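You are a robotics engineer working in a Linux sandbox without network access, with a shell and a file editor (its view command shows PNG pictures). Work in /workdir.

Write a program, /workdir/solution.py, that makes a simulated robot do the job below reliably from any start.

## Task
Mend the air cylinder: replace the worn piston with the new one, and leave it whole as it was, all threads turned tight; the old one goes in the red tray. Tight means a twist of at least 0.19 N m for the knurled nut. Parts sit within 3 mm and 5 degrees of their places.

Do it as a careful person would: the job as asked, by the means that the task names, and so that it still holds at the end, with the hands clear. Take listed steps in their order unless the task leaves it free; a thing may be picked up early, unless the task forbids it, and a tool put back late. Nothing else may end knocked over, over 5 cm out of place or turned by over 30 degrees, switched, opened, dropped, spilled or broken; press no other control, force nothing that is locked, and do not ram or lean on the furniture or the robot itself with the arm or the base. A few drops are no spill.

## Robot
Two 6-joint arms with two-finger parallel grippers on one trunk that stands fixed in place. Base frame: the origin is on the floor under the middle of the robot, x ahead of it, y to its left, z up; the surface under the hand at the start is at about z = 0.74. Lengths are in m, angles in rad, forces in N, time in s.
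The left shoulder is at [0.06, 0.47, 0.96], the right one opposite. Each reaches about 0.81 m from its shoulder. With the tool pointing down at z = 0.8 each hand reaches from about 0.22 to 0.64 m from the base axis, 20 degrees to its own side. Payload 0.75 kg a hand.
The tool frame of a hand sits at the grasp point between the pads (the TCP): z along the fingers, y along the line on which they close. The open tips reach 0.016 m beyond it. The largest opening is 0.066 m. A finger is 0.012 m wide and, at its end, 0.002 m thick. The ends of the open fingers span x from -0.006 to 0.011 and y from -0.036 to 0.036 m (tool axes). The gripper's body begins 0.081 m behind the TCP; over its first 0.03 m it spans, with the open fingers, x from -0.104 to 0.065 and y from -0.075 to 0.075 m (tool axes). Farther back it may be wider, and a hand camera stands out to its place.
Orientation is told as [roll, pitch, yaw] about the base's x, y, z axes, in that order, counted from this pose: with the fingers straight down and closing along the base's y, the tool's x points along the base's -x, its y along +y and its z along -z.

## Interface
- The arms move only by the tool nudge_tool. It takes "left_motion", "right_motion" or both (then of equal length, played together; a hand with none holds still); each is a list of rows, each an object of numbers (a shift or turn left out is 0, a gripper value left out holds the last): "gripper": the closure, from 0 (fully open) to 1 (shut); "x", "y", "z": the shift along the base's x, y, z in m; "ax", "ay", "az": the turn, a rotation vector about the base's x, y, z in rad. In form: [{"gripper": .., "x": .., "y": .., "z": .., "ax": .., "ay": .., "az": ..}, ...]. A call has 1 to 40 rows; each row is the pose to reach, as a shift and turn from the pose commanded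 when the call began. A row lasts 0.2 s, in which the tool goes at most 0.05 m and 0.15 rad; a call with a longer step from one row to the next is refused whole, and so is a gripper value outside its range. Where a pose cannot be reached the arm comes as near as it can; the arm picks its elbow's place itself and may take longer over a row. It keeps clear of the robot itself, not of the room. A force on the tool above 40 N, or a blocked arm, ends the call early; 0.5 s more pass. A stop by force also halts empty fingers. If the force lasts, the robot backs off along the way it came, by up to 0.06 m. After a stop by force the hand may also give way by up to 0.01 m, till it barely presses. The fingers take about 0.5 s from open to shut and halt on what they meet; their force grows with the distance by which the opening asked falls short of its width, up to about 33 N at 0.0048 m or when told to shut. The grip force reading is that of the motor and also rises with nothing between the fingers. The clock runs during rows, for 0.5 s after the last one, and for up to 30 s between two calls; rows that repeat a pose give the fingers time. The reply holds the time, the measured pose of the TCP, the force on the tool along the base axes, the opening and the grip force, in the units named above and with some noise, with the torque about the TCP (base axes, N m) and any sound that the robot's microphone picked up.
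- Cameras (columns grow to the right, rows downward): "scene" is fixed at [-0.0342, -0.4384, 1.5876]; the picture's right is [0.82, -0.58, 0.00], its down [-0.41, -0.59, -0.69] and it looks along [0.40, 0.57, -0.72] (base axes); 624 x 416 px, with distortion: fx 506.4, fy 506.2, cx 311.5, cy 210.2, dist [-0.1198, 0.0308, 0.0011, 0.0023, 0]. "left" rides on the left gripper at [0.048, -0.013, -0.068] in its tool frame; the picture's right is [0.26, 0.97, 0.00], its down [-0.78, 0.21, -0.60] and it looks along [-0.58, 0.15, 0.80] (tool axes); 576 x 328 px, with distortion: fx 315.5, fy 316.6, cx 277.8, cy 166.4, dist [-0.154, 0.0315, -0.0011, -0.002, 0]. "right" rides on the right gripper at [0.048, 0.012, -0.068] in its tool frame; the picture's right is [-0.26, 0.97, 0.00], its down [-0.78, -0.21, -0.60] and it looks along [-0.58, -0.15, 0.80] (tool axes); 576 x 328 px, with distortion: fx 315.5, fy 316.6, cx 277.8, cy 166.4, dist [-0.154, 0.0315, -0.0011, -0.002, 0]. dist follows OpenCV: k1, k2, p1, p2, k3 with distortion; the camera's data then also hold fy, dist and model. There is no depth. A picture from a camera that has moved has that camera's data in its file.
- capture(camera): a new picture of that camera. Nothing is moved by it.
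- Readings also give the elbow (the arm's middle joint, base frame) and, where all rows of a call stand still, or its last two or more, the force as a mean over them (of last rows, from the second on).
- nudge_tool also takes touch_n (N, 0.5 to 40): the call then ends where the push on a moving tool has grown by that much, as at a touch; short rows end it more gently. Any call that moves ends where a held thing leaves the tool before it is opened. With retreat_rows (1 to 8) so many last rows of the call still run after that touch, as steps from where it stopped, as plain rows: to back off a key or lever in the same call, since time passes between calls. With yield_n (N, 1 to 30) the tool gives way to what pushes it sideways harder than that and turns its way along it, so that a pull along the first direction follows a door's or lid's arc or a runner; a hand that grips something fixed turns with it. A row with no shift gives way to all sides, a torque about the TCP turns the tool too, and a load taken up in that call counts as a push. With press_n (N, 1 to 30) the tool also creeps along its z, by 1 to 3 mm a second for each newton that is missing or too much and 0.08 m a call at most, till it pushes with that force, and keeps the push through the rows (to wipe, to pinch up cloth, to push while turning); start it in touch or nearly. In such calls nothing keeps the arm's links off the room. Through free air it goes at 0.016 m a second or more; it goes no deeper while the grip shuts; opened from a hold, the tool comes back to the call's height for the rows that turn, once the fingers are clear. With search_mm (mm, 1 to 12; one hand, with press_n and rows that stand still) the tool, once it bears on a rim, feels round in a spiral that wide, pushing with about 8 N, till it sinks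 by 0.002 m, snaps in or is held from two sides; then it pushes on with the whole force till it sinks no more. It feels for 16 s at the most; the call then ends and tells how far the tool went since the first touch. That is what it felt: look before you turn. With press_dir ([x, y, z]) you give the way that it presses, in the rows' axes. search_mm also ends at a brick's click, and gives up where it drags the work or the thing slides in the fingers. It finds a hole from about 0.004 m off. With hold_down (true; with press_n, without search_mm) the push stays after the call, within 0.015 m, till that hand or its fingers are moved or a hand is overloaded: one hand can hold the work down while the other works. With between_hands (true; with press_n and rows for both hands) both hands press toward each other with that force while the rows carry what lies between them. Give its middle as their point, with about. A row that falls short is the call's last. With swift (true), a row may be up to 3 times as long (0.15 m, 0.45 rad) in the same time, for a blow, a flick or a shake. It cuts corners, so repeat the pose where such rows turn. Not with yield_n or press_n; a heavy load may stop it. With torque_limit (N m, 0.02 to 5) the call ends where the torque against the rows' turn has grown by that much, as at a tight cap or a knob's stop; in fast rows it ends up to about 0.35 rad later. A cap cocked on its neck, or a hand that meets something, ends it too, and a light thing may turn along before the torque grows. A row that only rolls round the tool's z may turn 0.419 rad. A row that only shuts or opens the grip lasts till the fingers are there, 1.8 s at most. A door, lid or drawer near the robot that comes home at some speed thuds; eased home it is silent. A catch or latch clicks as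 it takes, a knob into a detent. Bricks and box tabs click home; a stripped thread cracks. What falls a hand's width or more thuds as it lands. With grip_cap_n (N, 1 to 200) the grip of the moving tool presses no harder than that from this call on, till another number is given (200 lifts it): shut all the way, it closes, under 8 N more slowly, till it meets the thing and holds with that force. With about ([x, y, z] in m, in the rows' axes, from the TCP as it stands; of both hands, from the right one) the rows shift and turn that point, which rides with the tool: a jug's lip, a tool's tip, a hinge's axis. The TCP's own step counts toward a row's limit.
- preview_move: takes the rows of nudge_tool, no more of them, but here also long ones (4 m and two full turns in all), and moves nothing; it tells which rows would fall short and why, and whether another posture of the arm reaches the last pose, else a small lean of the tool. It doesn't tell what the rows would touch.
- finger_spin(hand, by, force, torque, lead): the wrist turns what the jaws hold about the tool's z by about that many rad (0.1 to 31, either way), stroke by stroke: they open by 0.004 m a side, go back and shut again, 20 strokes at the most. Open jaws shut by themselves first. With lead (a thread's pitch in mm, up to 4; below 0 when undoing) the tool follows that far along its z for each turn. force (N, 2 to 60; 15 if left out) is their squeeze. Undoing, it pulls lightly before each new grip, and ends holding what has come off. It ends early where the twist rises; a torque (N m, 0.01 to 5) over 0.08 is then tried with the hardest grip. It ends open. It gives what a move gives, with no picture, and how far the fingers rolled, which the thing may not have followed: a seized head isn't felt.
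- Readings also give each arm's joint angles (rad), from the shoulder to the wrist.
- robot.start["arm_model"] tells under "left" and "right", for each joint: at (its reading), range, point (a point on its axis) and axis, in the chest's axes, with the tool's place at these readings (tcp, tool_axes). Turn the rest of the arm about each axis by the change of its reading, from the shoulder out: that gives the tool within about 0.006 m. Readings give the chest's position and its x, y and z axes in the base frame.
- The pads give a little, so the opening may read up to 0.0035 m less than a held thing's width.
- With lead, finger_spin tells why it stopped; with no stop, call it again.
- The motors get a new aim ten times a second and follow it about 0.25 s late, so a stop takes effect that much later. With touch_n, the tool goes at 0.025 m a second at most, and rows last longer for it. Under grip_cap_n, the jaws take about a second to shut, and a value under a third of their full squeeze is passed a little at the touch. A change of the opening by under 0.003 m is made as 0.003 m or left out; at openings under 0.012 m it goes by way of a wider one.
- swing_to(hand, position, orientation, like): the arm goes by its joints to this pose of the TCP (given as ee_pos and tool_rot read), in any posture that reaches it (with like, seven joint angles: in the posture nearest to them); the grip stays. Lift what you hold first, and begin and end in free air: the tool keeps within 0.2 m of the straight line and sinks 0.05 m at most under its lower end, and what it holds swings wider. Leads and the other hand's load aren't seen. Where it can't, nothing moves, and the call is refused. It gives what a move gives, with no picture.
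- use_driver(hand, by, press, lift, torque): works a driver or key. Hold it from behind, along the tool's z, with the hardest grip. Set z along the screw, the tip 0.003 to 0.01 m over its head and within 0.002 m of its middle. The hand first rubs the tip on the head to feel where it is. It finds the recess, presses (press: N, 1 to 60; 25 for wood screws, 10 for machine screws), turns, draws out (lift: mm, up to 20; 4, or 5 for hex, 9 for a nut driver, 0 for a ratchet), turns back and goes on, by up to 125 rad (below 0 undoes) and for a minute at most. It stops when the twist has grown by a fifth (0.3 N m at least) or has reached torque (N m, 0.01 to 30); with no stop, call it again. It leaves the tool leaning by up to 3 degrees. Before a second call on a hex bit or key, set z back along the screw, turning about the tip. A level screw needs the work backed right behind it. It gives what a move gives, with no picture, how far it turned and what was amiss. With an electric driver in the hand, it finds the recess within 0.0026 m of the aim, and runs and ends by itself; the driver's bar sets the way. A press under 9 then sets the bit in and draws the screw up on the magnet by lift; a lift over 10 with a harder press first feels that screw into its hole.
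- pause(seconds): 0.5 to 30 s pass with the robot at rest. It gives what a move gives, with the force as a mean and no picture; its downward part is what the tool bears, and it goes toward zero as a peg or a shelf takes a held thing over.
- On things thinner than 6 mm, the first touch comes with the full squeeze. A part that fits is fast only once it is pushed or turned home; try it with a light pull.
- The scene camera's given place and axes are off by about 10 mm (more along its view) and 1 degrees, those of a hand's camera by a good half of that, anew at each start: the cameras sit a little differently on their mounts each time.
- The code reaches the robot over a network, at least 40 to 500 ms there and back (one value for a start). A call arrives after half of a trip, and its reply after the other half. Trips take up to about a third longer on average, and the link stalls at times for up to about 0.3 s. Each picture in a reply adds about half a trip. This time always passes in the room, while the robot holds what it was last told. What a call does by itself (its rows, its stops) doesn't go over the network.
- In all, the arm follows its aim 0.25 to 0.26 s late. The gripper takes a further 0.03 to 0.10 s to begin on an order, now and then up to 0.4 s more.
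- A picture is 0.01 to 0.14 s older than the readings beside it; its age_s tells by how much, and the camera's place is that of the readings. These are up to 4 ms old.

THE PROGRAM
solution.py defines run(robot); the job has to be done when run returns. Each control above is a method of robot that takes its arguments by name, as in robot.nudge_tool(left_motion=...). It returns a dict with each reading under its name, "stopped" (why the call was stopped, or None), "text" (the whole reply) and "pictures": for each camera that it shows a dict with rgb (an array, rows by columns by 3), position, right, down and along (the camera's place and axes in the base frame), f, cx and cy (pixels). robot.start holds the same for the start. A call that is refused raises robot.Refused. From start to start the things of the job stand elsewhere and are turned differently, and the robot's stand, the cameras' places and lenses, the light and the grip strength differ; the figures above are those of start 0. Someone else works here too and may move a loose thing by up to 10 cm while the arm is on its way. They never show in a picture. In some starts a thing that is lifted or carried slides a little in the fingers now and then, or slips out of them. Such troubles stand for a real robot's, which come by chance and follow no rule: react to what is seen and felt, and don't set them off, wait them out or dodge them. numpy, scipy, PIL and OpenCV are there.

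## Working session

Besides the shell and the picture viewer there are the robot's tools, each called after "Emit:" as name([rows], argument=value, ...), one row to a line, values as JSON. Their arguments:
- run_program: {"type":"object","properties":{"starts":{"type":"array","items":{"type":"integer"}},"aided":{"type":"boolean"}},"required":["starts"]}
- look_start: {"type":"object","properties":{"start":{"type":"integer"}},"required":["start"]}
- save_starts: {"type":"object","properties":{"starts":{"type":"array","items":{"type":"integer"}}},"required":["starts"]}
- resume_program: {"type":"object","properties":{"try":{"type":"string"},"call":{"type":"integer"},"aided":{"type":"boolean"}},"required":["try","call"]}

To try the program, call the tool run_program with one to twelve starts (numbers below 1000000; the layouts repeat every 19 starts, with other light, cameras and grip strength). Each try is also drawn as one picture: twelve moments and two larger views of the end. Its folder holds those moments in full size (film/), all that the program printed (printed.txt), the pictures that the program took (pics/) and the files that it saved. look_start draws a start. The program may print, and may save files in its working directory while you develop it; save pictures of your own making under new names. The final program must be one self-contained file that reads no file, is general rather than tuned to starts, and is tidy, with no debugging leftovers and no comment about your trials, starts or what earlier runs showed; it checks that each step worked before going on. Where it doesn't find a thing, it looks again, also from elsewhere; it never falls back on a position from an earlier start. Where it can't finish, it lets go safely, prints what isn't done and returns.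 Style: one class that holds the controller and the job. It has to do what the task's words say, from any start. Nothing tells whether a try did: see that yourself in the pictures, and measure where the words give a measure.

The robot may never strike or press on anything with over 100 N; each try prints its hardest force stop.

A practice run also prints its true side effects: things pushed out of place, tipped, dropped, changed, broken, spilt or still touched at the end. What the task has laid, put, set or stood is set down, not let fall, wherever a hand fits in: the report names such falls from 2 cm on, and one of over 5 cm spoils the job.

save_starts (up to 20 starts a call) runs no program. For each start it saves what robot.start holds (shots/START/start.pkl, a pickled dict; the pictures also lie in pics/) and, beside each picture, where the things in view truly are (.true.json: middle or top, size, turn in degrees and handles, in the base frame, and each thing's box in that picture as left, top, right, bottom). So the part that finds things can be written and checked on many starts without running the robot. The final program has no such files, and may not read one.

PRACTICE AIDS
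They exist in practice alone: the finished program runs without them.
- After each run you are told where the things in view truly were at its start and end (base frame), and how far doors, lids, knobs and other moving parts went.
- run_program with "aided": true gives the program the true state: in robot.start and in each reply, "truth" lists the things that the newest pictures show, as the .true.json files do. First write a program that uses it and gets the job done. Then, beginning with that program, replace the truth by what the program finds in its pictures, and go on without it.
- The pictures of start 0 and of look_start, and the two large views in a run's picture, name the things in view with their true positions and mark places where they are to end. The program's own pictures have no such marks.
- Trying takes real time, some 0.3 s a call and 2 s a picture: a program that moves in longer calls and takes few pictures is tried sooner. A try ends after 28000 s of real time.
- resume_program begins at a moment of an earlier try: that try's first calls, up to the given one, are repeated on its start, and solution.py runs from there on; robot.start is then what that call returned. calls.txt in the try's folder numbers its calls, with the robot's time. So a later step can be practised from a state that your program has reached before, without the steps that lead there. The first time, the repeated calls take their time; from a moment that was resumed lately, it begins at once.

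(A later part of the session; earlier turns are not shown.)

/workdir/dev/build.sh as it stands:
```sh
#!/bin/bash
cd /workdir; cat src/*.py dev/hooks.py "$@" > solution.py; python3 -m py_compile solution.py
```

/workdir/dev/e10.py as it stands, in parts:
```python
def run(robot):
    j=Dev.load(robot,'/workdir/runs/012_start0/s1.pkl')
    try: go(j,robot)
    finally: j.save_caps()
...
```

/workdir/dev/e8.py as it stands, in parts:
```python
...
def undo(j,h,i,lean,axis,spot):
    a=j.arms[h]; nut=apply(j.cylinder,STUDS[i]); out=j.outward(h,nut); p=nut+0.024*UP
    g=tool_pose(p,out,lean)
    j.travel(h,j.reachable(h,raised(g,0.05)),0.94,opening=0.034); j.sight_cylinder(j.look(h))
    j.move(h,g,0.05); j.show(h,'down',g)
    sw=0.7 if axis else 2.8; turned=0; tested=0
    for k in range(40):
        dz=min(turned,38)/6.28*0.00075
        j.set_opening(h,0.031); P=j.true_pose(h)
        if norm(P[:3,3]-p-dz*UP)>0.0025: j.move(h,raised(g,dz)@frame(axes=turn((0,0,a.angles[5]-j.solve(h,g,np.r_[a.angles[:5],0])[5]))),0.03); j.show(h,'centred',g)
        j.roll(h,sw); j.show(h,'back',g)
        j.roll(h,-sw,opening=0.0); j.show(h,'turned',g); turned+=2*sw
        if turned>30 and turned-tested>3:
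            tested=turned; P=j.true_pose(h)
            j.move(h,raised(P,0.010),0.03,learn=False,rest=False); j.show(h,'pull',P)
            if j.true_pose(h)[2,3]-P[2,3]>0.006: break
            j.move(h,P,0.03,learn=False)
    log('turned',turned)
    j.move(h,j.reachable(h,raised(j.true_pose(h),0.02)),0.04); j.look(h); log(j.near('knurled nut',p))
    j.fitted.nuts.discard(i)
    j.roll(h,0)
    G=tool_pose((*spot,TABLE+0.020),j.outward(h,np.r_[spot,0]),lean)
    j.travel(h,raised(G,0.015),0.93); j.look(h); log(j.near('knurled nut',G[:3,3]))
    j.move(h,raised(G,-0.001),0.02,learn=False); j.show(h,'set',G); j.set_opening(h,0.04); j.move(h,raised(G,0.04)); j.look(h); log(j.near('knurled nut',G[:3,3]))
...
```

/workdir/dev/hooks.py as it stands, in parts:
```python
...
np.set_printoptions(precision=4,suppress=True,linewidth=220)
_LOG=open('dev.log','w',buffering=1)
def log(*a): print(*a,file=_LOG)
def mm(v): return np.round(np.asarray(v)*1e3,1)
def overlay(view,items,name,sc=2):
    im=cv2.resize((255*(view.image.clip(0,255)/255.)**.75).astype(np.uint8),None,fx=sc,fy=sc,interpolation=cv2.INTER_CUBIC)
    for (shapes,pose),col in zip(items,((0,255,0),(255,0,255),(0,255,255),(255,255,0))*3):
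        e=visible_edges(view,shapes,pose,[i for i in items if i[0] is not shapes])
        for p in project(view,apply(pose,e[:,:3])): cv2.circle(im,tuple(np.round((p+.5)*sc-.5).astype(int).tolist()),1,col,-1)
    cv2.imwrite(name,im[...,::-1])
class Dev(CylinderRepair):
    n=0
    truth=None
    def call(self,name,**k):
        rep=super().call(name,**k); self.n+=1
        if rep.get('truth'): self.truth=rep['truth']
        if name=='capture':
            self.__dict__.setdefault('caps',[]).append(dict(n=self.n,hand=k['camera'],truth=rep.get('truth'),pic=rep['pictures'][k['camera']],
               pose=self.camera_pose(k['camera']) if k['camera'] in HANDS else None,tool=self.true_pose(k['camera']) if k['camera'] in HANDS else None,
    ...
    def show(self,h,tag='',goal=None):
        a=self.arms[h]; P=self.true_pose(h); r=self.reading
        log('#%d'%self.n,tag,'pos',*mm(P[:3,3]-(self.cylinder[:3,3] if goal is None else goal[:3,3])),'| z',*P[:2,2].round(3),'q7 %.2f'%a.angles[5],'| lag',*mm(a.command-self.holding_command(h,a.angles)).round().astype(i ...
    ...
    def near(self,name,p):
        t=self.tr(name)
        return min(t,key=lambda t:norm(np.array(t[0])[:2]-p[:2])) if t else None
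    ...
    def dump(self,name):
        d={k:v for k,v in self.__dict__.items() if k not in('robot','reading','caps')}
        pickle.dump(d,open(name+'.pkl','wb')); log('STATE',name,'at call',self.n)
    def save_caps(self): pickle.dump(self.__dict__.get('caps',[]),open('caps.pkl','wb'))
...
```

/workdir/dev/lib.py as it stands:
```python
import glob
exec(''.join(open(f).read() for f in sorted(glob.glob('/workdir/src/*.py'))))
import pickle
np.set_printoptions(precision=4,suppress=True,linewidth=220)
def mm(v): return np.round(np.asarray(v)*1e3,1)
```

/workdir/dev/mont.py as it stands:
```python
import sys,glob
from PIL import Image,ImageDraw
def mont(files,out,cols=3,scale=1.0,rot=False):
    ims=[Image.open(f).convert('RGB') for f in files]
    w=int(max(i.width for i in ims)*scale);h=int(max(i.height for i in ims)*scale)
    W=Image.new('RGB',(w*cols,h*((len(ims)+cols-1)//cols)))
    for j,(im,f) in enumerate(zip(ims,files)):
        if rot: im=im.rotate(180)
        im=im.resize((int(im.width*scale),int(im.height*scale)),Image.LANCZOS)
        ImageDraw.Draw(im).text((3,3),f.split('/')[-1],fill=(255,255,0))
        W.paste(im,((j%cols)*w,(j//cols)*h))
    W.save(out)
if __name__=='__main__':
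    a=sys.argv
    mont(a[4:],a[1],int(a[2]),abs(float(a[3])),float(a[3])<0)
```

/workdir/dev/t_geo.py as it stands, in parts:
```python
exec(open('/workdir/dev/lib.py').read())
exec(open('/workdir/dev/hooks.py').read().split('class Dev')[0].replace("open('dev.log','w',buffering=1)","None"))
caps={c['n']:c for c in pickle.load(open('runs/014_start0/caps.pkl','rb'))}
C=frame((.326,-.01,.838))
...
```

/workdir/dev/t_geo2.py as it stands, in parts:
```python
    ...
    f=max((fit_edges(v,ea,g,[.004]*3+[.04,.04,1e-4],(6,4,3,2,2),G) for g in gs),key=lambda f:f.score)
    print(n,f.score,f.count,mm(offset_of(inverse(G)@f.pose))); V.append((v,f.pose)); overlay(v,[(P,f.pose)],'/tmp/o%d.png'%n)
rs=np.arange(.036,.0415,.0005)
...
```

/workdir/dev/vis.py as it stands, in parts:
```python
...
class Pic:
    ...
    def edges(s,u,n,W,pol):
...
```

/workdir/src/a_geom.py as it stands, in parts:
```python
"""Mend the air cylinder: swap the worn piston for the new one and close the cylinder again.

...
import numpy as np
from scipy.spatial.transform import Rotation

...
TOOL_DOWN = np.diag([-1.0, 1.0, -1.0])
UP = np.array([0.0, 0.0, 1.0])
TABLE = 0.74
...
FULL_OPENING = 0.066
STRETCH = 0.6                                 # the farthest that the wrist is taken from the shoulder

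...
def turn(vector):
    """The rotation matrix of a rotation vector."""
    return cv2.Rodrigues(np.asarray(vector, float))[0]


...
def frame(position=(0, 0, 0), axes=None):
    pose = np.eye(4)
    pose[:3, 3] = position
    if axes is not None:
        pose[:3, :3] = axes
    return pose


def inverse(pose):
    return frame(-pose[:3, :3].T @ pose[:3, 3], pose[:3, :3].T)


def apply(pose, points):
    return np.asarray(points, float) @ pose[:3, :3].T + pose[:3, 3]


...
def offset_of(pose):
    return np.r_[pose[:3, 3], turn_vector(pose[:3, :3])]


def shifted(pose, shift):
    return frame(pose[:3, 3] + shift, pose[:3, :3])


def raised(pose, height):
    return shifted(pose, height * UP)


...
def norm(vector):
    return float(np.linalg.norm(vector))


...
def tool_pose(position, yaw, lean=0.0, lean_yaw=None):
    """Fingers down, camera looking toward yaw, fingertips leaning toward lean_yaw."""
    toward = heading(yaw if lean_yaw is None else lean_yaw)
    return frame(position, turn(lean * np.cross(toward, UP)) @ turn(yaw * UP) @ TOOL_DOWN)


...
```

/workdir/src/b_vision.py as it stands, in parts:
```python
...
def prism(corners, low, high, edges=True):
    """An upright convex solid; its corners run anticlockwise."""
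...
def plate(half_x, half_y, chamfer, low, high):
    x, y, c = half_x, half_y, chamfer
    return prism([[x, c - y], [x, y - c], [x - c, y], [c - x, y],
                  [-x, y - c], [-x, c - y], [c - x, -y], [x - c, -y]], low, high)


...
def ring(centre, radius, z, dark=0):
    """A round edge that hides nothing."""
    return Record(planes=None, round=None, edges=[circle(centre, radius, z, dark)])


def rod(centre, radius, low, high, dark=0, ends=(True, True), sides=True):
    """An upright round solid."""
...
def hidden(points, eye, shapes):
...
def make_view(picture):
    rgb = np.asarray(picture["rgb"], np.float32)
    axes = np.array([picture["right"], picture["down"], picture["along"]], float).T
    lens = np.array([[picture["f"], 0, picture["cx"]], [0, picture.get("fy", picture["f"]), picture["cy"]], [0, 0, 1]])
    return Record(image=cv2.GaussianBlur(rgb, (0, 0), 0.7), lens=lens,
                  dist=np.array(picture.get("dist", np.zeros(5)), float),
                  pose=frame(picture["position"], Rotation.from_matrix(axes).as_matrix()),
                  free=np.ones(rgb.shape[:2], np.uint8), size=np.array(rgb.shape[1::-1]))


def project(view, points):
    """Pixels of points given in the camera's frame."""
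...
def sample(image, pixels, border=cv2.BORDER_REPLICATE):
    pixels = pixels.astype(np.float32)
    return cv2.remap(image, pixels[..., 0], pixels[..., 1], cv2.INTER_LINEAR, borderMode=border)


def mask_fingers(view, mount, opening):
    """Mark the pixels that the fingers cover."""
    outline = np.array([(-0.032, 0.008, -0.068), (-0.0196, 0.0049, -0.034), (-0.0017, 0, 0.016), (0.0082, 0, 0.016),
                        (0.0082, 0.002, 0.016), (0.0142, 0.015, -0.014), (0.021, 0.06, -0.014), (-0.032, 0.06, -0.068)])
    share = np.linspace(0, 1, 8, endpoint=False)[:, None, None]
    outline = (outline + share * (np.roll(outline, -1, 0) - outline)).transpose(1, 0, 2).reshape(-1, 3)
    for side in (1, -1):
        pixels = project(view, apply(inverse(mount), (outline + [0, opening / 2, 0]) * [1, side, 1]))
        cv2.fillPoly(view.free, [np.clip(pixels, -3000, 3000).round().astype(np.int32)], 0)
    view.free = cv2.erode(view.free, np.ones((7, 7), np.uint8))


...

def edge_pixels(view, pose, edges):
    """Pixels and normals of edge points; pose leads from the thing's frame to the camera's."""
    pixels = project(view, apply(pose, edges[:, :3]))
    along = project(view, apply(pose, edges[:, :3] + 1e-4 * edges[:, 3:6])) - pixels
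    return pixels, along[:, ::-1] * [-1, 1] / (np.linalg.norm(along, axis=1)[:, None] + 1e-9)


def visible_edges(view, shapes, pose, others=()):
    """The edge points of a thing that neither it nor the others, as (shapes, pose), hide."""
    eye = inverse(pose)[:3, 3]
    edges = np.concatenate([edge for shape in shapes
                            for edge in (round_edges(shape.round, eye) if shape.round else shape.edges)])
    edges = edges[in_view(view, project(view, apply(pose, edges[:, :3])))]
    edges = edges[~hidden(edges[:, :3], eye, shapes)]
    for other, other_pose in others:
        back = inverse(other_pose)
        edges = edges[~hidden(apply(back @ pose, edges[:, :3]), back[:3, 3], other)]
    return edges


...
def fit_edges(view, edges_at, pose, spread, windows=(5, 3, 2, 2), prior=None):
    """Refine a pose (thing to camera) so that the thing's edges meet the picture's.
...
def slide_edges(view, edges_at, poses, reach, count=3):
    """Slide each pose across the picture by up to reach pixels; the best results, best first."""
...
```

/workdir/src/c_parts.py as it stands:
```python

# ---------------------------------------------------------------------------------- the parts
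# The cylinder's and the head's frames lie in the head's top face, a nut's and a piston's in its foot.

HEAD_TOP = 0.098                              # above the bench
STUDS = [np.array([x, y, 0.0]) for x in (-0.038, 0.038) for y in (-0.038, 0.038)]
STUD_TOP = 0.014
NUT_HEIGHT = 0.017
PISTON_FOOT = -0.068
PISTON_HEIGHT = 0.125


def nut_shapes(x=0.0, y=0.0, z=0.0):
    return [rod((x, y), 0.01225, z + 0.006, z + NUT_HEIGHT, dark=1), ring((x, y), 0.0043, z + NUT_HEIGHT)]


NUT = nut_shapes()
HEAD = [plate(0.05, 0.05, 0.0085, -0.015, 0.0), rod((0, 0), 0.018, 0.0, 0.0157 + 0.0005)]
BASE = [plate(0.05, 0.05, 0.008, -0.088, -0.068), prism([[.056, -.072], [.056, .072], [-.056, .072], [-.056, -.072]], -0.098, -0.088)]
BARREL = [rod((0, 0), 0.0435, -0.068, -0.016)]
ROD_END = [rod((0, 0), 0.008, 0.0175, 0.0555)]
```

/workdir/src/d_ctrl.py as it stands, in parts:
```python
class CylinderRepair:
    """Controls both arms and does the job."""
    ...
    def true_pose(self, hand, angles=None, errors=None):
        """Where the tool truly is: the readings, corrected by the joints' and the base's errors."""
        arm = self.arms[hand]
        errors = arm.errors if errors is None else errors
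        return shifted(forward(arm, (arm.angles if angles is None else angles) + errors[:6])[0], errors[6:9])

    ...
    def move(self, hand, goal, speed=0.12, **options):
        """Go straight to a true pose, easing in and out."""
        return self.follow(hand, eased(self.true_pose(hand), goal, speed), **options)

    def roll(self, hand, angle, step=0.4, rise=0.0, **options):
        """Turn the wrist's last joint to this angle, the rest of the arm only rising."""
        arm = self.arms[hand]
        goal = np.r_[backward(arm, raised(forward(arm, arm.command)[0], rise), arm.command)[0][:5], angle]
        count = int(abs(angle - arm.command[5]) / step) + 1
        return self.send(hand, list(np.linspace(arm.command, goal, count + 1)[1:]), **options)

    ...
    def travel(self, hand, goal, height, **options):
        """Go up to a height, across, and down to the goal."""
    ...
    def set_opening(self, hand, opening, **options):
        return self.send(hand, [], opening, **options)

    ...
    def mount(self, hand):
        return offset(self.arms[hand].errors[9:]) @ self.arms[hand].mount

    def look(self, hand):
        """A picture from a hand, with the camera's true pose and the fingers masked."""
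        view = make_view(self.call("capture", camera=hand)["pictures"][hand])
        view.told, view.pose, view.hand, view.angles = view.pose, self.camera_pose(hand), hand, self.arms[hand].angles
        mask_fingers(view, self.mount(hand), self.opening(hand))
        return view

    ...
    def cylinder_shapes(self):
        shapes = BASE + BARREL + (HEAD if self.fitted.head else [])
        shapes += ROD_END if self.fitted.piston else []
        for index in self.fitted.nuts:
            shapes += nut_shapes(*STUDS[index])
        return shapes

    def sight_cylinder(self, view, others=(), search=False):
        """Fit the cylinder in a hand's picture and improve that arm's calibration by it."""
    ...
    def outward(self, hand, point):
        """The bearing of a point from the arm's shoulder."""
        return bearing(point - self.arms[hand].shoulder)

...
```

View /tmp/m.png

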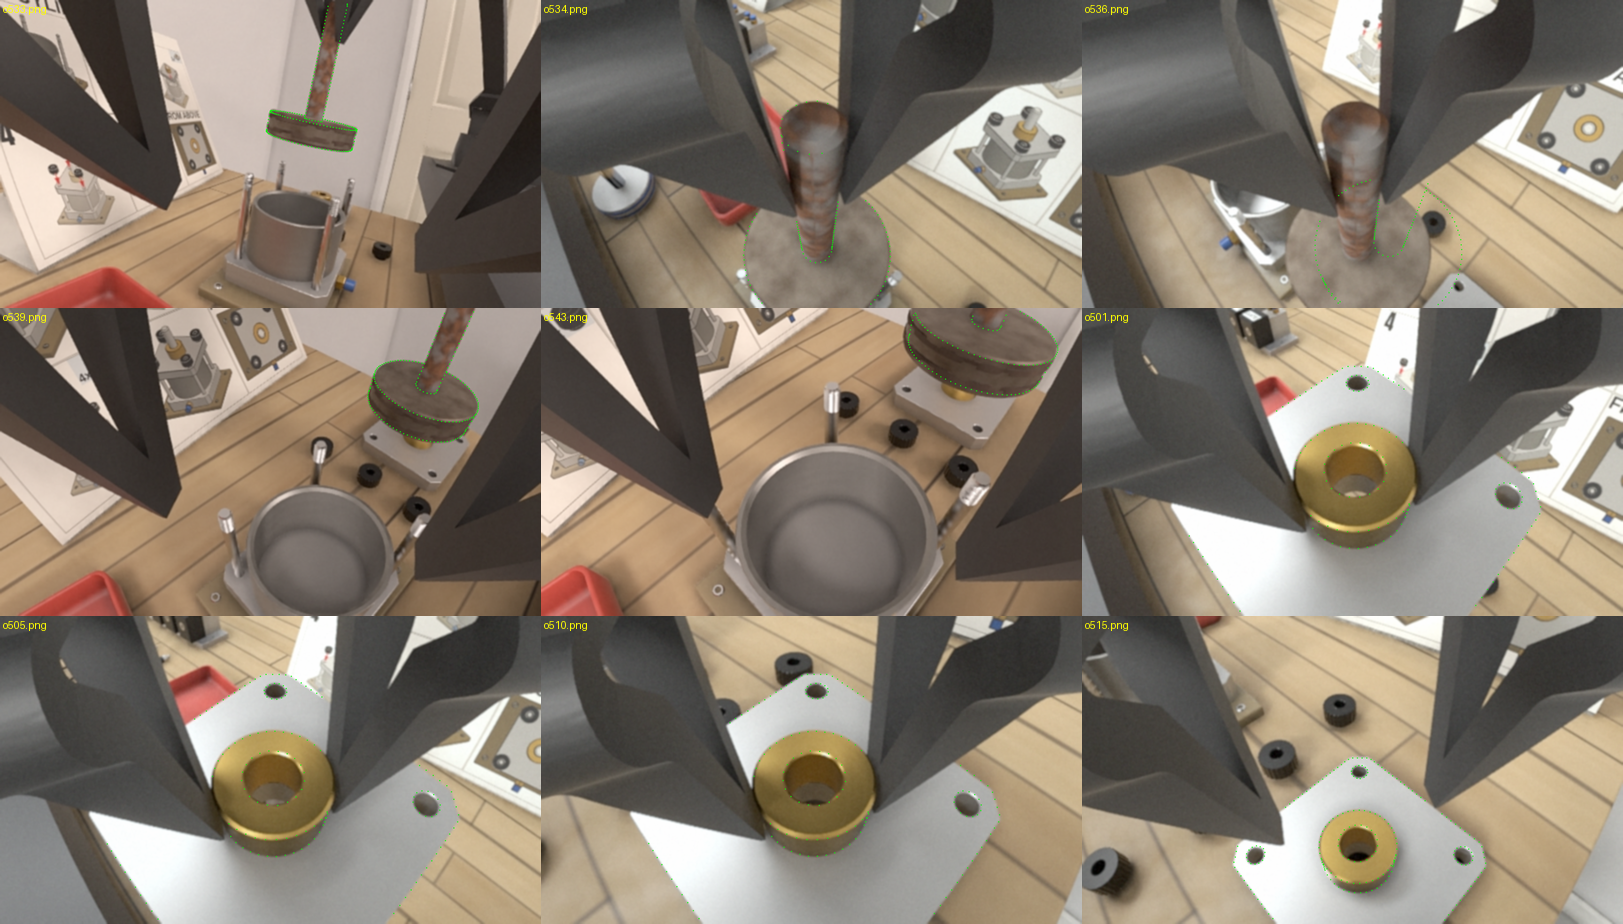

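```bash
cd /workdir; python3 - <<'E'
import re
s=open('src/b_vision.py').read()
old=s[s.index('def mask_fingers'):s.index('def edge_pixels')]
new='''def add_fingers(view, mount, opening):
    """Note what the fingers hide: as solids, and as the pixels that they cover."""
    solids = []
    for side in (1, -1):
        corners = (FINGER + [0, opening / 2, 0]) * [1, side, 1]
        planes = ConvexHull(corners).equations
        solids.append(Record(planes=planes[:, :3], reach=0.0012 * (side * planes[:, 1] > -0.9) - planes[:, 3]))
        pixels = project(view, apply(inverse(mount), corners))
        cv2.fillPoly(view.free, [cv2.convexHull(np.clip(pixels, -3000, 3000).round().astype(np.int32))], 0)
    view.free = cv2.erode(view.free, np.ones((7, 7), np.uint8))
    view.covers = [(solids, inverse(mount))]


def in_view(view, pixels):
    return ((pixels > 3) & (pixels < view.size - 4)).all(-1)


'''
s=s.replace(old,new)
s=s.replace("size=np.array(rgb.shape[1::-1]))","size=np.array(rgb.shape[1::-1]), covers=[])")
s=s.replace("for other, other_pose in others:\n        back","for other, other_pose in [*others, *view.covers]:\n        back")
open('src/b_vision.py','w').write(s)
s=open('src/a_geom.py').read()
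s=s.replace("from scipy.spatial.transform","from scipy.spatial import ConvexHull\nfrom scipy.spatial.transform")
s=s.replace("STRETCH = 0.6 ","""FINGER = np.array([(-0.0017, 0, 0.016), (0.0082, 0, 0.016), (0.0082, 0.002, 0.016), (-0.0017, 0.002, 0.016),
                   (0.0142, 0.002, -0.014), (0.0142, 0.015, -0.014), (-0.0196, 0.0049, -0.034), (-0.032, 0.008, -0.068),
                   (0.021, 0.06, -0.014), (-0.032, 0.06, -0.068), (0.025, 0.008, -0.05)])
STRETCH = 0.6 """)
open('src/a_geom.py','w').write(s)
s=open('src/d_ctrl.py').read()
s=s.replace('mask_fingers','add_fingers')
s=s.replace('''        shapes = BASE + BARREL + (HEAD if self.fitted.head else [])
        shapes += ROD_END if self.fitted.piston else []
        for index in self.fitted.nuts:
            shapes += nut_shapes(*STUDS[index])
''','''        shapes = BODY + (HEAD if self.fitted.head else MOUTH)
        if self.fitted.piston:
            shapes += [rod((0, 0), 0.008, 0.018 if self.fitted.head else -0.048, PISTON_FOOT + 0.1235)]
        for index, stud in enumerate(STUDS):
            if index in self.fitted.nuts:
                shapes += nut_shapes(*stud)
            else:
                shapes += [rod(stud[:2], 0.004, 0.0, STUD_TOP - 0.0004, ends=(False, True))]
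''')
open('src/d_ctrl.py','w').write(s)
s=open('src/c_parts.py').read()
s=s[:s.index('HEAD = [')]+'''PISTON = [rod((0, 0), 0.0395, 0.0015, 0.020), rod((0, 0), 0.008, 0.020, 0.1235)]
HEAD = [plate(0.05, 0.05, 0.0085, -0.016, 0.0), rod((0, 0), 0.018, 0.0, 0.0168)]
LOOSE_HEAD = HEAD + [ring((0, 0), 0.0084, 0.0172)] + [ring(stud, 0.0046, 0.0) for stud in STUDS]
BODY = [prism([[0.056, -0.072], [0.056, 0.072], [-0.056, 0.072], [-0.056, -0.072]], -0.098, -0.088),
        plate(0.05, 0.05, 0.008, -0.088, -0.068), rod((0, 0), 0.045, -0.068, -0.016),
        *(rod(stud[:2], 0.0036, -0.068, 0.0, ends=(False, False)) for stud in STUDS)]
MOUTH = [ring((0, 0), 0.0422, -0.016)]
'''
open('src/c_parts.py','w').write(s)
E
cat > dev/t_geo3.py <<'E'
exec(open('/workdir/dev/lib.py').read())
exec(open('/workdir/dev/hooks.py').read().split('class Dev')[0].replace("open('dev.log','w',buffering=1)","None"))
def load(run): return {c['n']:c for c in pickle.load(open('/workdir/runs/%s/caps.pkl'%run,'rb'))}
def mk(c):
    v=make_view(c['pic']); v.pose=c['pose']; add_fingers(v,inverse(c['tool'])@c['pose'],c['opening']); return v
def truth(c,name,p=None):
    t=[t for t in c['truth'] if t['name']==name and 'centre' in t]
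    return t[0] if p is None else min(t,key=lambda t:norm(np.array(t['centre'])-p))
def strength(v,pose,edges,shapes):
    e=edges[in_view(v,project(v,apply(pose,edges[:,:3])))]
    e=e[~hidden(e[:,:3],inverse(pose)[:3,3],shapes)]
    if len(e)<4: return np.nan
    px,n=edge_pixels(v,pose,e)
    a=sample(v.image,(px+.5*n)[None])[0];b=sample(v.image,(px-.5*n)[None])[0]
    return np.sqrt(np.sqrt(((a-b)**2).mean(1))).mean()
if __name__=='__main__':
  caps=load('014_start0'); C=frame((.326,-.01,.838))
  j=Record(fitted=Record(nuts=[],head=False,piston=False)); S=CylinderRepair.cylinder_shapes(j)
  for n in (539,541,543,545):
    v=mk(caps[n]); P=inverse(v.pose)@C
    f=fit_edges(v,lambda p:visible_edges(v,S,p),P,[.002]*3+[.01]*3,(4,3,2,2))
    print(n,f.score,f.count,mm(offset_of(inverse(P)@f.pose))); overlay(v,[(S,f.pose)],'/tmp/o%d.png'%n)
  j.fitted.piston=True; S=CylinderRepair.cylinder_shapes(j)
  for n in (517,519):
    v=mk(caps[n]); P=inverse(v.pose)@C
    f=fit_edges(v,lambda p:visible_edges(v,S,p),P,[.002]*3+[.01]*3,(4,3,2,2))
    print(n,f.score,f.count,mm(offset_of(inverse(P)@f.pose))); overlay(v,[(S,f.pose)],'/tmp/o%d.png'%n)
  n=534; c=caps[n]; v=mk(c); G=inverse(v.pose)@frame(np.array(truth(c,'worn piston')['centre'])-(0,0,.0625))
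  f=fit_edges(v,lambda p:visible_edges(v,PISTON,p),G,[.004]*3+[.04,.04,1e-4],(10,8,6,4,3,2,2)); print(n,f.score,f.count,mm(offset_of(inverse(G)@f.pose)),mm(offset_of(inverse(c['tool'])@v.pose@f.pose@frame((0,0,.11),TOOL_DOWN)))); overlay(v,[(PISTON,f.pose)],'/tmp/o%d.png'%n)
  caps=load('012_start0')
  for n in (158,413):
    c=caps[n]; v=mk(c); G=inverse(v.pose)@frame(np.array(truth(c,'knurled nut',c['tool'][:3,3])['centre'])-(0,0,.0085))
    f=fit_edges(v,lambda p:visible_edges(v,NUT,p),G,[.002]*3+[.1,.1,1e-4],(6,4,3,2,2)); print(n,f.score,f.count,mm(offset_of(inverse(G)@f.pose))); overlay(v,[(NUT,f.pose)],'/tmp/o%d.png'%n)
E
python3 dev/t_geo3.py;  python3 dev/mont.py /tmp/m.png 3 -0.47 /tmp/o{539,541,543,545,517,519,534,158,413}.png
```

```text
539 0.7788018433179723 338 [-0.  -0.3 -0.5  0.3 13.8 -9.2]
541 0.7240506329113924 286 [ 0.1 -0.3 -0.9 -3.7 12.2 -6.7]
543 0.7929155313351499 291 [ 0.4 -0.5 -0.  -1.8 13.3 -6.1]
545 0.8099547511312217 537 [-0.2  0.2 -1.4  0.2 18.2 -6.5]
517 0.7878048780487805 323 [ 0.1  0.  -0.6 -3.2  0.   2.6]
519 0.7482517482517482 214 [ 0.4  0.   0.3 -1.9  1.9 -5.6]
534 0.7874015748031497 100 [  0.5   3.2   0.3  42.9 -21.   -0. ] [   1.3   -0.1   -3.8  -30.6  -48.  1052.7]
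158 0.6290322580645161 39 [   1.    -0.1    0.8    3.9 -102.2    0. ]
413 0.5084745762711864 30 [  0.7   0.2  -0.5 -27.4  -3.8  -0.1]
```

View /tmp/m.png

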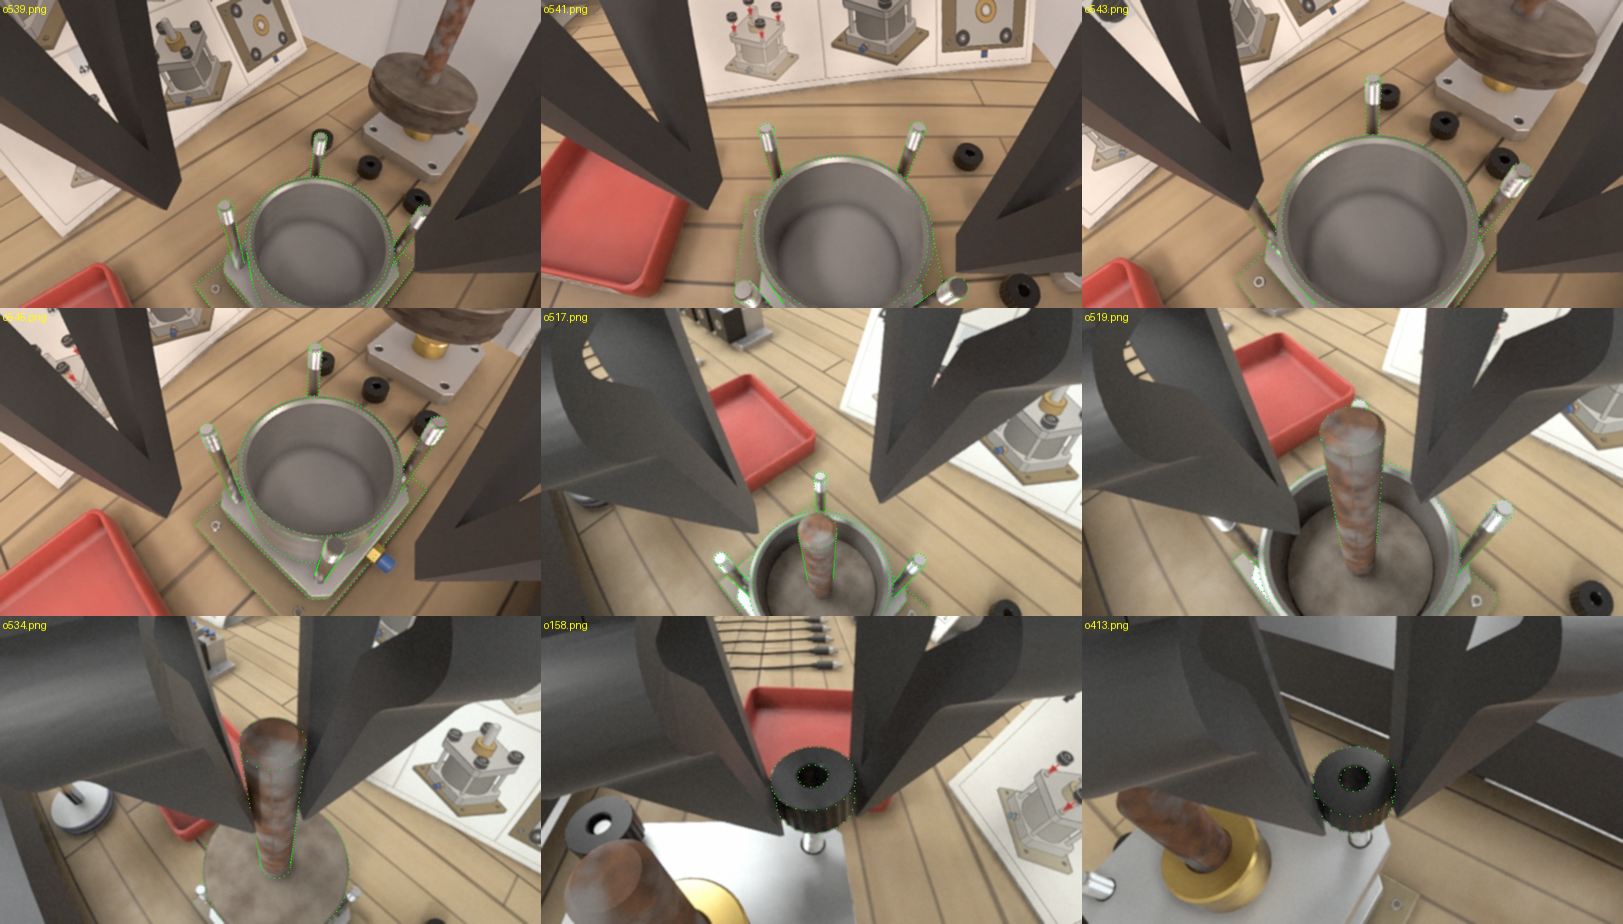

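```bash
cd /workdir; cat > dev/e12.py <<'E'
def run(robot):
    j=Dev.load(robot,'/workdir/runs/013_start0/s1.pkl')
    try: go(j,robot)
    finally: j.save_caps()
def locate(j,v,shapes,pose,reach=25):
    G=inverse(v.pose)@pose; ea=lambda p:visible_edges(v,shapes,p)
    f=max((fit_edges(v,ea,g,[.004,.004,.0005,.004,.004,1e-4],(4,3,2,2)) for g in slide_edges(v,ea,[G],reach)),key=lambda f:f.score)
    log('locate',f.score,f.count,mm((v.pose@f.pose)[:3,3])); return v.pose@f.pose
def held(j,h,v,shapes,grip,pivot):
    M=inverse(j.mount(h)); ea=lambda p:visible_edges(v,shapes,p); fs=[]
    c=apply(grip,(0,0,pivot))
    for a in (-.3,-.15,0,.15,.3):
        g=frame(c,turn((0,a,0)))@frame(-c)@grip
        fs.append(fit_edges(v,ea,M@g,[.002,.002,.002,.06,.06,1e-4],(6,4,3,2,2)))
    f=max(fs,key=lambda f:f.score); G=inverse(M)@f.pose
    log('held',[round(f.score,2) for f in fs],f.count,mm(G[:3,3]),G[:3,2].round(3)); overlay(v,[(shapes,f.pose)],'held%d.png'%j.n)
    return G
def go(j,robot):
    h='right'; a=j.arms[h]; c=j.cylinder[:3,3]
    j.move(h,raised(j.true_pose(h),0.06))
    p=np.array([.302,-.136,TABLE]); out=j.outward(h,p)
    g=tool_pose(p+0.021*UP,out)
    j.travel(h,raised(g,0.04),0.93,opening=0.04); N=locate(j,j.look(h),NUT,frame(p)); log(j.near('knurled nut',p))
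    g=tool_pose(N[:3,3]+0.021*UP,out); j.move(h,g,0.04); j.show(h,'down',g)
    j.set_opening(h,0); grip=inverse(j.true_pose(h))@N
    j.move(h,raised(g,0.04)); grip=held(j,h,j.look(h),NUT,grip,0.012)
    stud=j.cylinder@frame(STUDS[0]); out=j.outward(h,stud[:3,3])
    def goal(z):
        G=tool_pose((0,0,0),out); n=(G@grip)[:3,2]; G=frame(axes=turn(np.cross(n,UP)))@G
        return shifted(G,stud[:3,3]+z*UP-(G@grip)[:3,3])
    j.travel(h,goal(0.028),0.93); v=j.look(h); grip=held(j,h,v,NUT,grip,0.012); j.sight_cylinder(v,[(NUT,j.true_pose(h)@grip)]); j.show(h,'above',goal(0)); log(j.near('knurled nut',stud[:3,3]))
    j.move(h,goal(0.018),0.03); j.show(h,'near',goal(0)); j.look(h); log(j.near('knurled nut',stud[:3,3]))
    j.dump('s1')
    j.move(h,goal(0.004),0.015,learn=False); j.show(h,'on',goal(0)); held(j,h,j.look(h),NUT,grip,0.012); log(j.near('knurled nut',stud[:3,3]))
    j.roll(h,2.8); j.show(h,'turned',goal(0))
    for k in range(6):
        j.set_opening(h,0.031); j.roll(h,-2.8); j.show(h,'back',goal(0)); j.look(h); log(j.near('knurled nut',stud[:3,3]))
        if k==5: break
        j.roll(h,2.8,opening=0.0); j.show(h,'turned',goal(0))
    j.dump('s2')
    for k in range(3):
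        j.set_opening(h,0.0)
        for q in np.arange(-2.6,2.9,0.2):
            r=j.roll(h,q); j.show(h,'step',goal(0))
            if abs(r[h+'_ft_torque'][2])>0.6: return
        j.set_opening(h,0.031); j.roll(h,-2.8); j.look(h); log(j.near('knurled nut',stud[:3,3]))
E
dev/build.sh dev/e12.py
```

```text
(no output)
```

Emit:
resume_program(try="013_start0", call=480, aided=true)

```text
start 0: the program ran to its end; ended at 1144 s after 133 calls; force stops 1, the hardest at 52 N; side effects: cy nut0 is still touched; picture: runs/015_start0/film.png
truly, at the start (base frame, m): new piston middle [0.231, 0.255, 0.802], turned -117.0 degrees; cylinder head middle [0.326, -0.01, 0.839], turned -90.0 degrees; knurled nut middle [0.288, 0.028, 0.846], turned -90.0 degrees; knurled nut middle [0.364, 0.028, 0.846], turned -90.0 degrees; knurled nut middle [0.288, -0.048, 0.846], turned -90.0 degrees; knurled nut middle [0.364, -0.048, 0.846], turned -90.0 degrees; worn piston middle [0.326, -0.01, 0.832], turned -90.0 degrees; red tray top [0.376, 0.187, 0.744], turned -95.0 degrees; red tray middle [0.376, 0.187, 0.755], turned -95.0 degrees; cylinder leaflet middle [0.635, -0.053, 0.873], turned -79.0 degrees; black plug middle [0.412, 0.365, 0.746], turned -90.0 degrees; black lead middle [0.288, 0.39, 0.743]; black plug middle [0.412, 0.415, 0.746], turned -90.0 degrees; black plug middle [0.412, 0.465, 0.746], turned -90.0 degrees; black lead middle [0.288, 0.49, 0.743]; black plug middle [0.412, 0.515, 0.746], turned -90.0 degrees
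truly, at the end (base frame, m): new piston middle [0.231, 0.255, 0.802], turned -117.0 degrees; cylinder head middle [0.326, -0.011, 0.841], turned -90.0 degrees; knurled nut middle [0.288, -0.048, 0.846], turned 157.0 degrees; knurled nut middle [0.238, -0.13, 0.749], turned -14.0 degrees; knurled nut middle [0.36, -0.137, 0.749], turned -117.0 degrees; worn piston middle [0.326, -0.011, 0.833], turned -89.0 degrees; red tray top [0.376, 0.187, 0.744], turned -95.0 degrees; red tray middle [0.376, 0.187, 0.755], turned -95.0 degrees; black lead middle [0.288, 0.39, 0.743]; black plug middle [0.412, 0.365, 0.746], turned -90.0 degrees; black plug middle [0.412, 0.415, 0.746], turned -90.0 degrees; cylinder leaflet middle [0.635, -0.053, 0.873], turned -79.0 degrees; black lead middle [0.288, 0.49, 0.743]; black plug middle [0.412, 0.465, 0.746], turned -90.0 degrees; black plug middle [0.412, 0.515, 0.746], turned -90.0 degrees; black plug middle [0.412, 0.564, 0.746], turned -90.0 degrees
```

```bash
cd /workdir; cut -c1-200 runs/015_start0/dev.log | sed 's/| lag.*| F/| F/' | awk 'NR<48 || NR%3==0 || /stopp|sound|\(\[/' | head -90; tail -8 runs/015_start0/dev.log | cut -c1-250; python3 dev/mont.py /tmp/m.png 3 -0.45 runs/015_start0/held*.png
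```

```text
locate 0.7903225806451613 49 [ 303.5 -136.5  740.2]
([0.302, -0.136, 0.749], -141.0, 0)
#484 down pos -1.3 0.3 1.0 | z 0.002 -0.001 q7 0.02 | F -0.2 -0.4 -0.1 Mz -0.03 | open 0.04 0.0
held [0.55, 0.66, 0.84, 0.67, 0.46] 49 [-0.4  0.1 21.4] [ 0.002 -0.028 -1.   ]
held [0.6, 0.67, 0.8, 0.66, 0.39] 47 [-0.5  0.2 21.3] [ 0.007 -0.031 -1.   ]
#489 sight right 0.86 360 0.4 -0.1 0.1 -2.8 0.1 0.4
#489 above pos 3.0 0.5 28.8 | z 0.021 -0.012 q7 0.03 | F 0.8 -0.3 0.0 Mz -0.02 | open 0.0232 33.0
([0.291, -0.047, 0.875], -133.0, 1)
#490 near pos 1.6 -0.9 18.5 | z 0.019 -0.016 q7 0.04 | F 0.3 -1.7 -0.8 Mz 0.03 | open 0.0232 33.7
([0.289, -0.049, 0.865], -133.0, 1)
STATE s1 at call 491
#492 on pos 0.7 -0.2 7.8 | z 0.017 -0.02 q7 0.04 | F -2.1 -3.1 10.2 Mz -0.01 | open 0.0232 33.5
held [0.47, 0.71, 0.81, 0.68, 0.46] 48 [-0.6  0.2 21.5] [ 0.02  -0.028 -0.999]
([0.288, -0.048, 0.854], -133.0, 0)
#494 turned pos 0.8 0.4 7.1 | z 0.024 -0.018 q7 2.79 | F 0.1 0.2 3.0 Mz 0.04 | open 0.0232 32.7
#496 back pos 0.2 0.5 5.8 | z 0.026 -0.017 q7 -2.79 | F 1.4 2.9 0.0 Mz 0.01 | open 0.0313 0.0
([0.288, -0.048, 0.853], 69.0, 0)
#498 turned pos 0.5 -0.2 4.9 | z 0.027 -0.019 q7 2.79 | F 2.3 1.6 -0.5 Mz 0.02 | open 0.0237 32.7
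#500 back pos -0.1 0.1 4.7 | z 0.025 -0.019 q7 -2.79 | F -0.3 -0.7 0.5 Mz -0.02 | open 0.0306 0.1
([0.288, -0.048, 0.852], 106.0, 0)
#502 turned pos 0.5 -0.4 4.6 | z 0.024 -0.021 q7 2.79 | F 0.0 0.0 0.9 Mz 0.06 | open 0.0239 33.0
#504 back pos -0.3 -0.3 4.6 | z 0.021 -0.022 q7 -2.79 | F -0.7 -1.8 0.1 Mz 0.02 | open 0.0308 0.1
([0.288, -0.048, 0.851], 148.0, 0)
#506 turned pos 0.5 -0.3 4.4 | z 0.022 -0.02 q7 2.79 | F 2.1 1.9 -0.4 Mz 0.05 | open 0.0232 33.1
#508 back pos 0.0 -0.6 4.3 | z 0.023 -0.023 q7 -2.80 | F -1.2 -1.5 -0.4 Mz -0.01 | open 0.0313 0.0
([0.288, -0.048, 0.85], -171.0, 0)
#510 turned pos 0.5 -0.9 4.1 | z 0.023 -0.025 q7 2.79 | F -0.7 -3.1 2.4 Mz 0.05 | open 0.0237 33.3
#512 back pos 0.3 -0.4 3.6 | z 0.023 -0.021 q7 -2.79 | F 0.1 2.2 0.2 Mz -0.02 | open 0.0306 0.0
([0.288, -0.048, 0.849], -134.0, 0)
#514 turned pos 0.6 -0.4 3.4 | z 0.023 -0.021 q7 2.80 | F 1.3 2.2 -1.0 Mz 0.0 | open 0.0239 32.5
#516 back pos -0.8 0.5 3.8 | z 0.022 -0.021 q7 -2.80 | F 0.4 1.2 -0.8 Mz 0.01 | open 0.0308 0.1
([0.288, -0.048, 0.848], -95.0, 0)
STATE s2 at call 517
#519 step pos 0.5 -0.1 3.7 | z 0.022 -0.021 q7 -2.61 | F 0.9 1.7 1.0 Mz 0.03 | open 0.0235 33.1
#520 step pos 0.5 -0.1 3.6 | z 0.024 -0.022 q7 -2.40 | F 0.4 1.8 0.4 Mz 0.04 | open 0.0232 33.0
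#521 step pos 0.5 -0.1 3.6 | z 0.023 -0.021 q7 -2.22 | F 1.2 1.4 0.2 Mz 0.07 | open 0.0235 33.2
#522 step pos 0.5 -0.1 3.6 | z 0.024 -0.021 q7 -2.01 | F 0.6 0.5 0.4 Mz 0.01 | open 0.0232 33.4
#523 step pos 0.5 -0.1 3.6 | z 0.024 -0.021 q7 -1.81 | F 1.1 1.3 -0.4 Mz 0.06 | open 0.0232 32.6
#524 step pos 0.5 -0.1 3.6 | z 0.024 -0.021 q7 -1.61 | F 0.5 1.6 -0.4 Mz 0.06 | open 0.0232 32.9
#525 step pos 0.5 -0.2 3.6 | z 0.024 -0.021 q7 -1.41 | F 0.9 0.2 -0.5 Mz 0.04 | open 0.0232 32.9
#526 step pos 0.5 -0.2 3.6 | z 0.025 -0.022 q7 -1.21 | F -0.5 -1.1 -0.5 Mz 0.06 | open 0.0232 33.2
#527 step pos 0.5 -0.2 3.6 | z 0.024 -0.021 q7 -1.01 | F 0.9 1.4 1.0 Mz 0.04 | open 0.0232 32.9
#528 step pos 0.5 -0.2 3.5 | z 0.024 -0.021 q7 -0.81 | F 1.8 1.5 1.2 Mz 0.05 | open 0.0232 33.3
#529 step pos 0.5 -0.2 3.5 | z 0.024 -0.021 q7 -0.61 | F 1.5 1.2 0.2 Mz 0.01 | open 0.0232 33.0
#530 step pos 0.5 -0.2 3.4 | z 0.024 -0.02 q7 -0.41 | F 1.9 1.4 0.9 Mz 0.03 | open 0.0232 32.9
#531 step pos 0.4 -0.3 3.4 | z 0.023 -0.02 q7 -0.21 | F 1.1 0.6 -0.3 Mz 0.0 | open 0.0232 33.2
#532 step pos 0.3 -0.2 3.4 | z 0.024 -0.02 q7 -0.00 | F 1.3 1.2 0.1 Mz 0.03 | open 0.0232 33.4
#533 step pos 0.4 -0.2 3.4 | z 0.024 -0.02 q7 0.20 | F 0.0 0.9 0.3 Mz 0.01 | open 0.0232 33.0
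#536 step pos 0.3 -0.1 3.3 | z 0.026 -0.02 q7 0.79 | F 1.5 0.9 -1.0 Mz 0.02 | open 0.0232 32.4
#539 step pos 0.3 -0.0 3.2 | z 0.026 -0.021 q7 1.39 | F 1.9 3.1 -0.7 Mz 0.05 | open 0.0232 33.2
#542 step pos 0.4 -0.0 3.2 | z 0.025 -0.02 q7 1.99 | F 1.9 2.8 -0.6 Mz 0.05 | open 0.0232 33.2
#545 step pos 0.4 -0.1 3.3 | z 0.024 -0.021 q7 2.59 | F 1.8 1.5 -0.9 Mz 0.02 | open 0.0232 33.0
([0.288, -0.048, 0.847], -52.0, 0)
#551 step pos -0.3 -0.5 3.6 | z 0.022 -0.025 q7 -2.61 | F -0.2 0.0 2.1 Mz 0.03 | open 0.0237 33.6
#554 step pos -0.6 -0.0 3.7 | z 0.023 -0.023 q7 -2.01 | F 0.9 3.1 0.2 Mz 0.02 | open 0.0237 32.6
#557 step pos -0.3 0.6 3.5 | z 0.024 -0.019 q7 -1.41 | F 0.4 3.0 0.3 Mz 0.03 | open 0.0237 32.6
#560 step pos -0.0 0.9 3.7 | z 0.026 -0.018 q7 -0.82 | F 2.5 4.1 -0.5 Mz 0.16 | open 0.0237 33.2
#563 step pos 0.5 0.7 3.8 | z 0.027 -0.018 q7 -0.25 | F 2.3 2.3 0.8 Mz 0.33 | open 0.0239 33.0
#566 step pos -0.3 -0.8 3.6 | z 0.025 -0.025 q7 0.35 | F -0.1 -1.3 0.5 Mz 0.43 | open 0.0237 32.9
#569 step pos -7.5 -1.1 3.5 | z 0.015 -0.037 q7 0.99 | F -4.8 -5.2 3.5 Mz 0.12 | open 0.0207 33.1
 #572 t=1104.3 nudge_tool {} | stopped in row 1 (right hand): the held thing left the tool; the commanded pose is now the measured one
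#574 step pos -16.4 5.5 3.4 | z 0.012 -0.024 q7 1.99 | F 0.8 1.9 0.7 Mz -0.02 | open 0.0 24.2
#577 step pos -17.0 5.6 3.4 | z 0.01 -0.023 q7 2.59 | F -1.2 0.4 0.4 Mz -0.01 | open 0.0 24.2
 #580 t=1113.2 nudge_tool {} | stopped in row 10 (right hand): the force on the tool passed its limit at 52 N (the readings are from after the stop); the commanded pose is now the measured one
([0.288, -0.048, 0.846], 157.0, 0)
#585 step pos -22.8 -8.9 4.9 | z -0.019 -0.078 q7 -2.21 | F -1.2 -0.7 0.2 Mz 0.05 | open 0.0 26.0
#588 step pos -23.1 -9.5 4.9 | z -0.02 -0.082 q7 -1.60 | F 0.7 -0.5 0.3 Mz -0.02 | open 0.0 25.5
#591 step pos -23.2 -8.9 5.7 | z -0.022 -0.08 q7 -1.01 | F 0.3 0.6 -0.2 Mz 0.04 | open 0.0 26.3
#594 step pos -23.1 -8.4 5.5 | z -0.021 -0.079 q7 -0.40 | F 0.8 1.2 -0.3 Mz 0.0 | open 0.0 25.8
#597 step pos -23.0 -8.0 5.1 | z -0.02 -0.076 q7 0.19 | F 0.3 1.2 0.1 Mz 0.02 | open 0.0 26.0
#600 step pos -23.4 -9.2 3.3 | z -0.022 -0.077 q7 0.79 | F -1.0 0.0 -0.1 Mz -0.02 | open 0.0 25.4
#603 step pos -23.4 -9.4 3.2 | z -0.021 -0.078 q7 1.39 | F 0.1 -1.1 -0.5 Mz 0.03 | open 0.0 26.0
#606 step pos -23.4 -9.8 3.3 | z -0.021 -0.081 q7 1.99 | F -0.6 0.2 -0.1 Mz 0.02 | open 0.0 25.7
#609 step pos -23.0 -9.6 3.4 | z -0.019 -0.08 q7 2.59 | F -0.7 -0.5 0.2 Mz 0.0 | open 0.0 25.3
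([0.288, -0.048, 0.846], 157.0, 0)
#604 step pos -23.4 -9.4 3.4 | z -0.02 -0.078 q7 1.59 | lag 3 -1 0 0 6 7 | F -0.1 1.5 -0.2 Mz -0.02 | open 0.0 26.2
#605 step pos -23.4 -9.8 3.3 | z -0.02 -0.081 q7 1.80 | lag 2 -1 0 1 5 3 | F -1.2 -0.5 0.0 Mz -0.01 | open 0.0 26.0
#606 step pos -23.4 -9.8 3.3 | z -0.021 -0.081 q7 1.99 | lag 2 -1 0 1 4 7 | F -0.6 0.2 -0.1 Mz 0.02 | open 0.0 25.7
#607 step pos -23.3 -9.5 3.3 | z -0.02 -0.079 q7 2.20 | lag 2 -1 0 1 6 2 | F -1.0 0.0 0.0 Mz -0.02 | open 0.0 25.4
#608 step pos -23.0 -9.6 3.4 | z -0.018 -0.08 q7 2.40 | lag 2 -1 0 3 6 2 | F 0.4 -0.8 0.7 Mz 0.0 | open 0.0 25.4
#609 step pos -23.0 -9.6 3.4 | z -0.019 -0.08 q7 2.59 | lag 2 -1 0 2 7 6 | F -0.7 -0.5 0.2 Mz 0.0 | open 0.0 25.3
#610 step pos -23.4 -9.9 3.6 | z -0.019 -0.082 q7 2.79 | lag 2 -1 0 3 4 6 | F 0.4 -0.5 -0.7 Mz -0.04 | open 0.0 25.6
([0.288, -0.048, 0.846], 157.0, 0)
```

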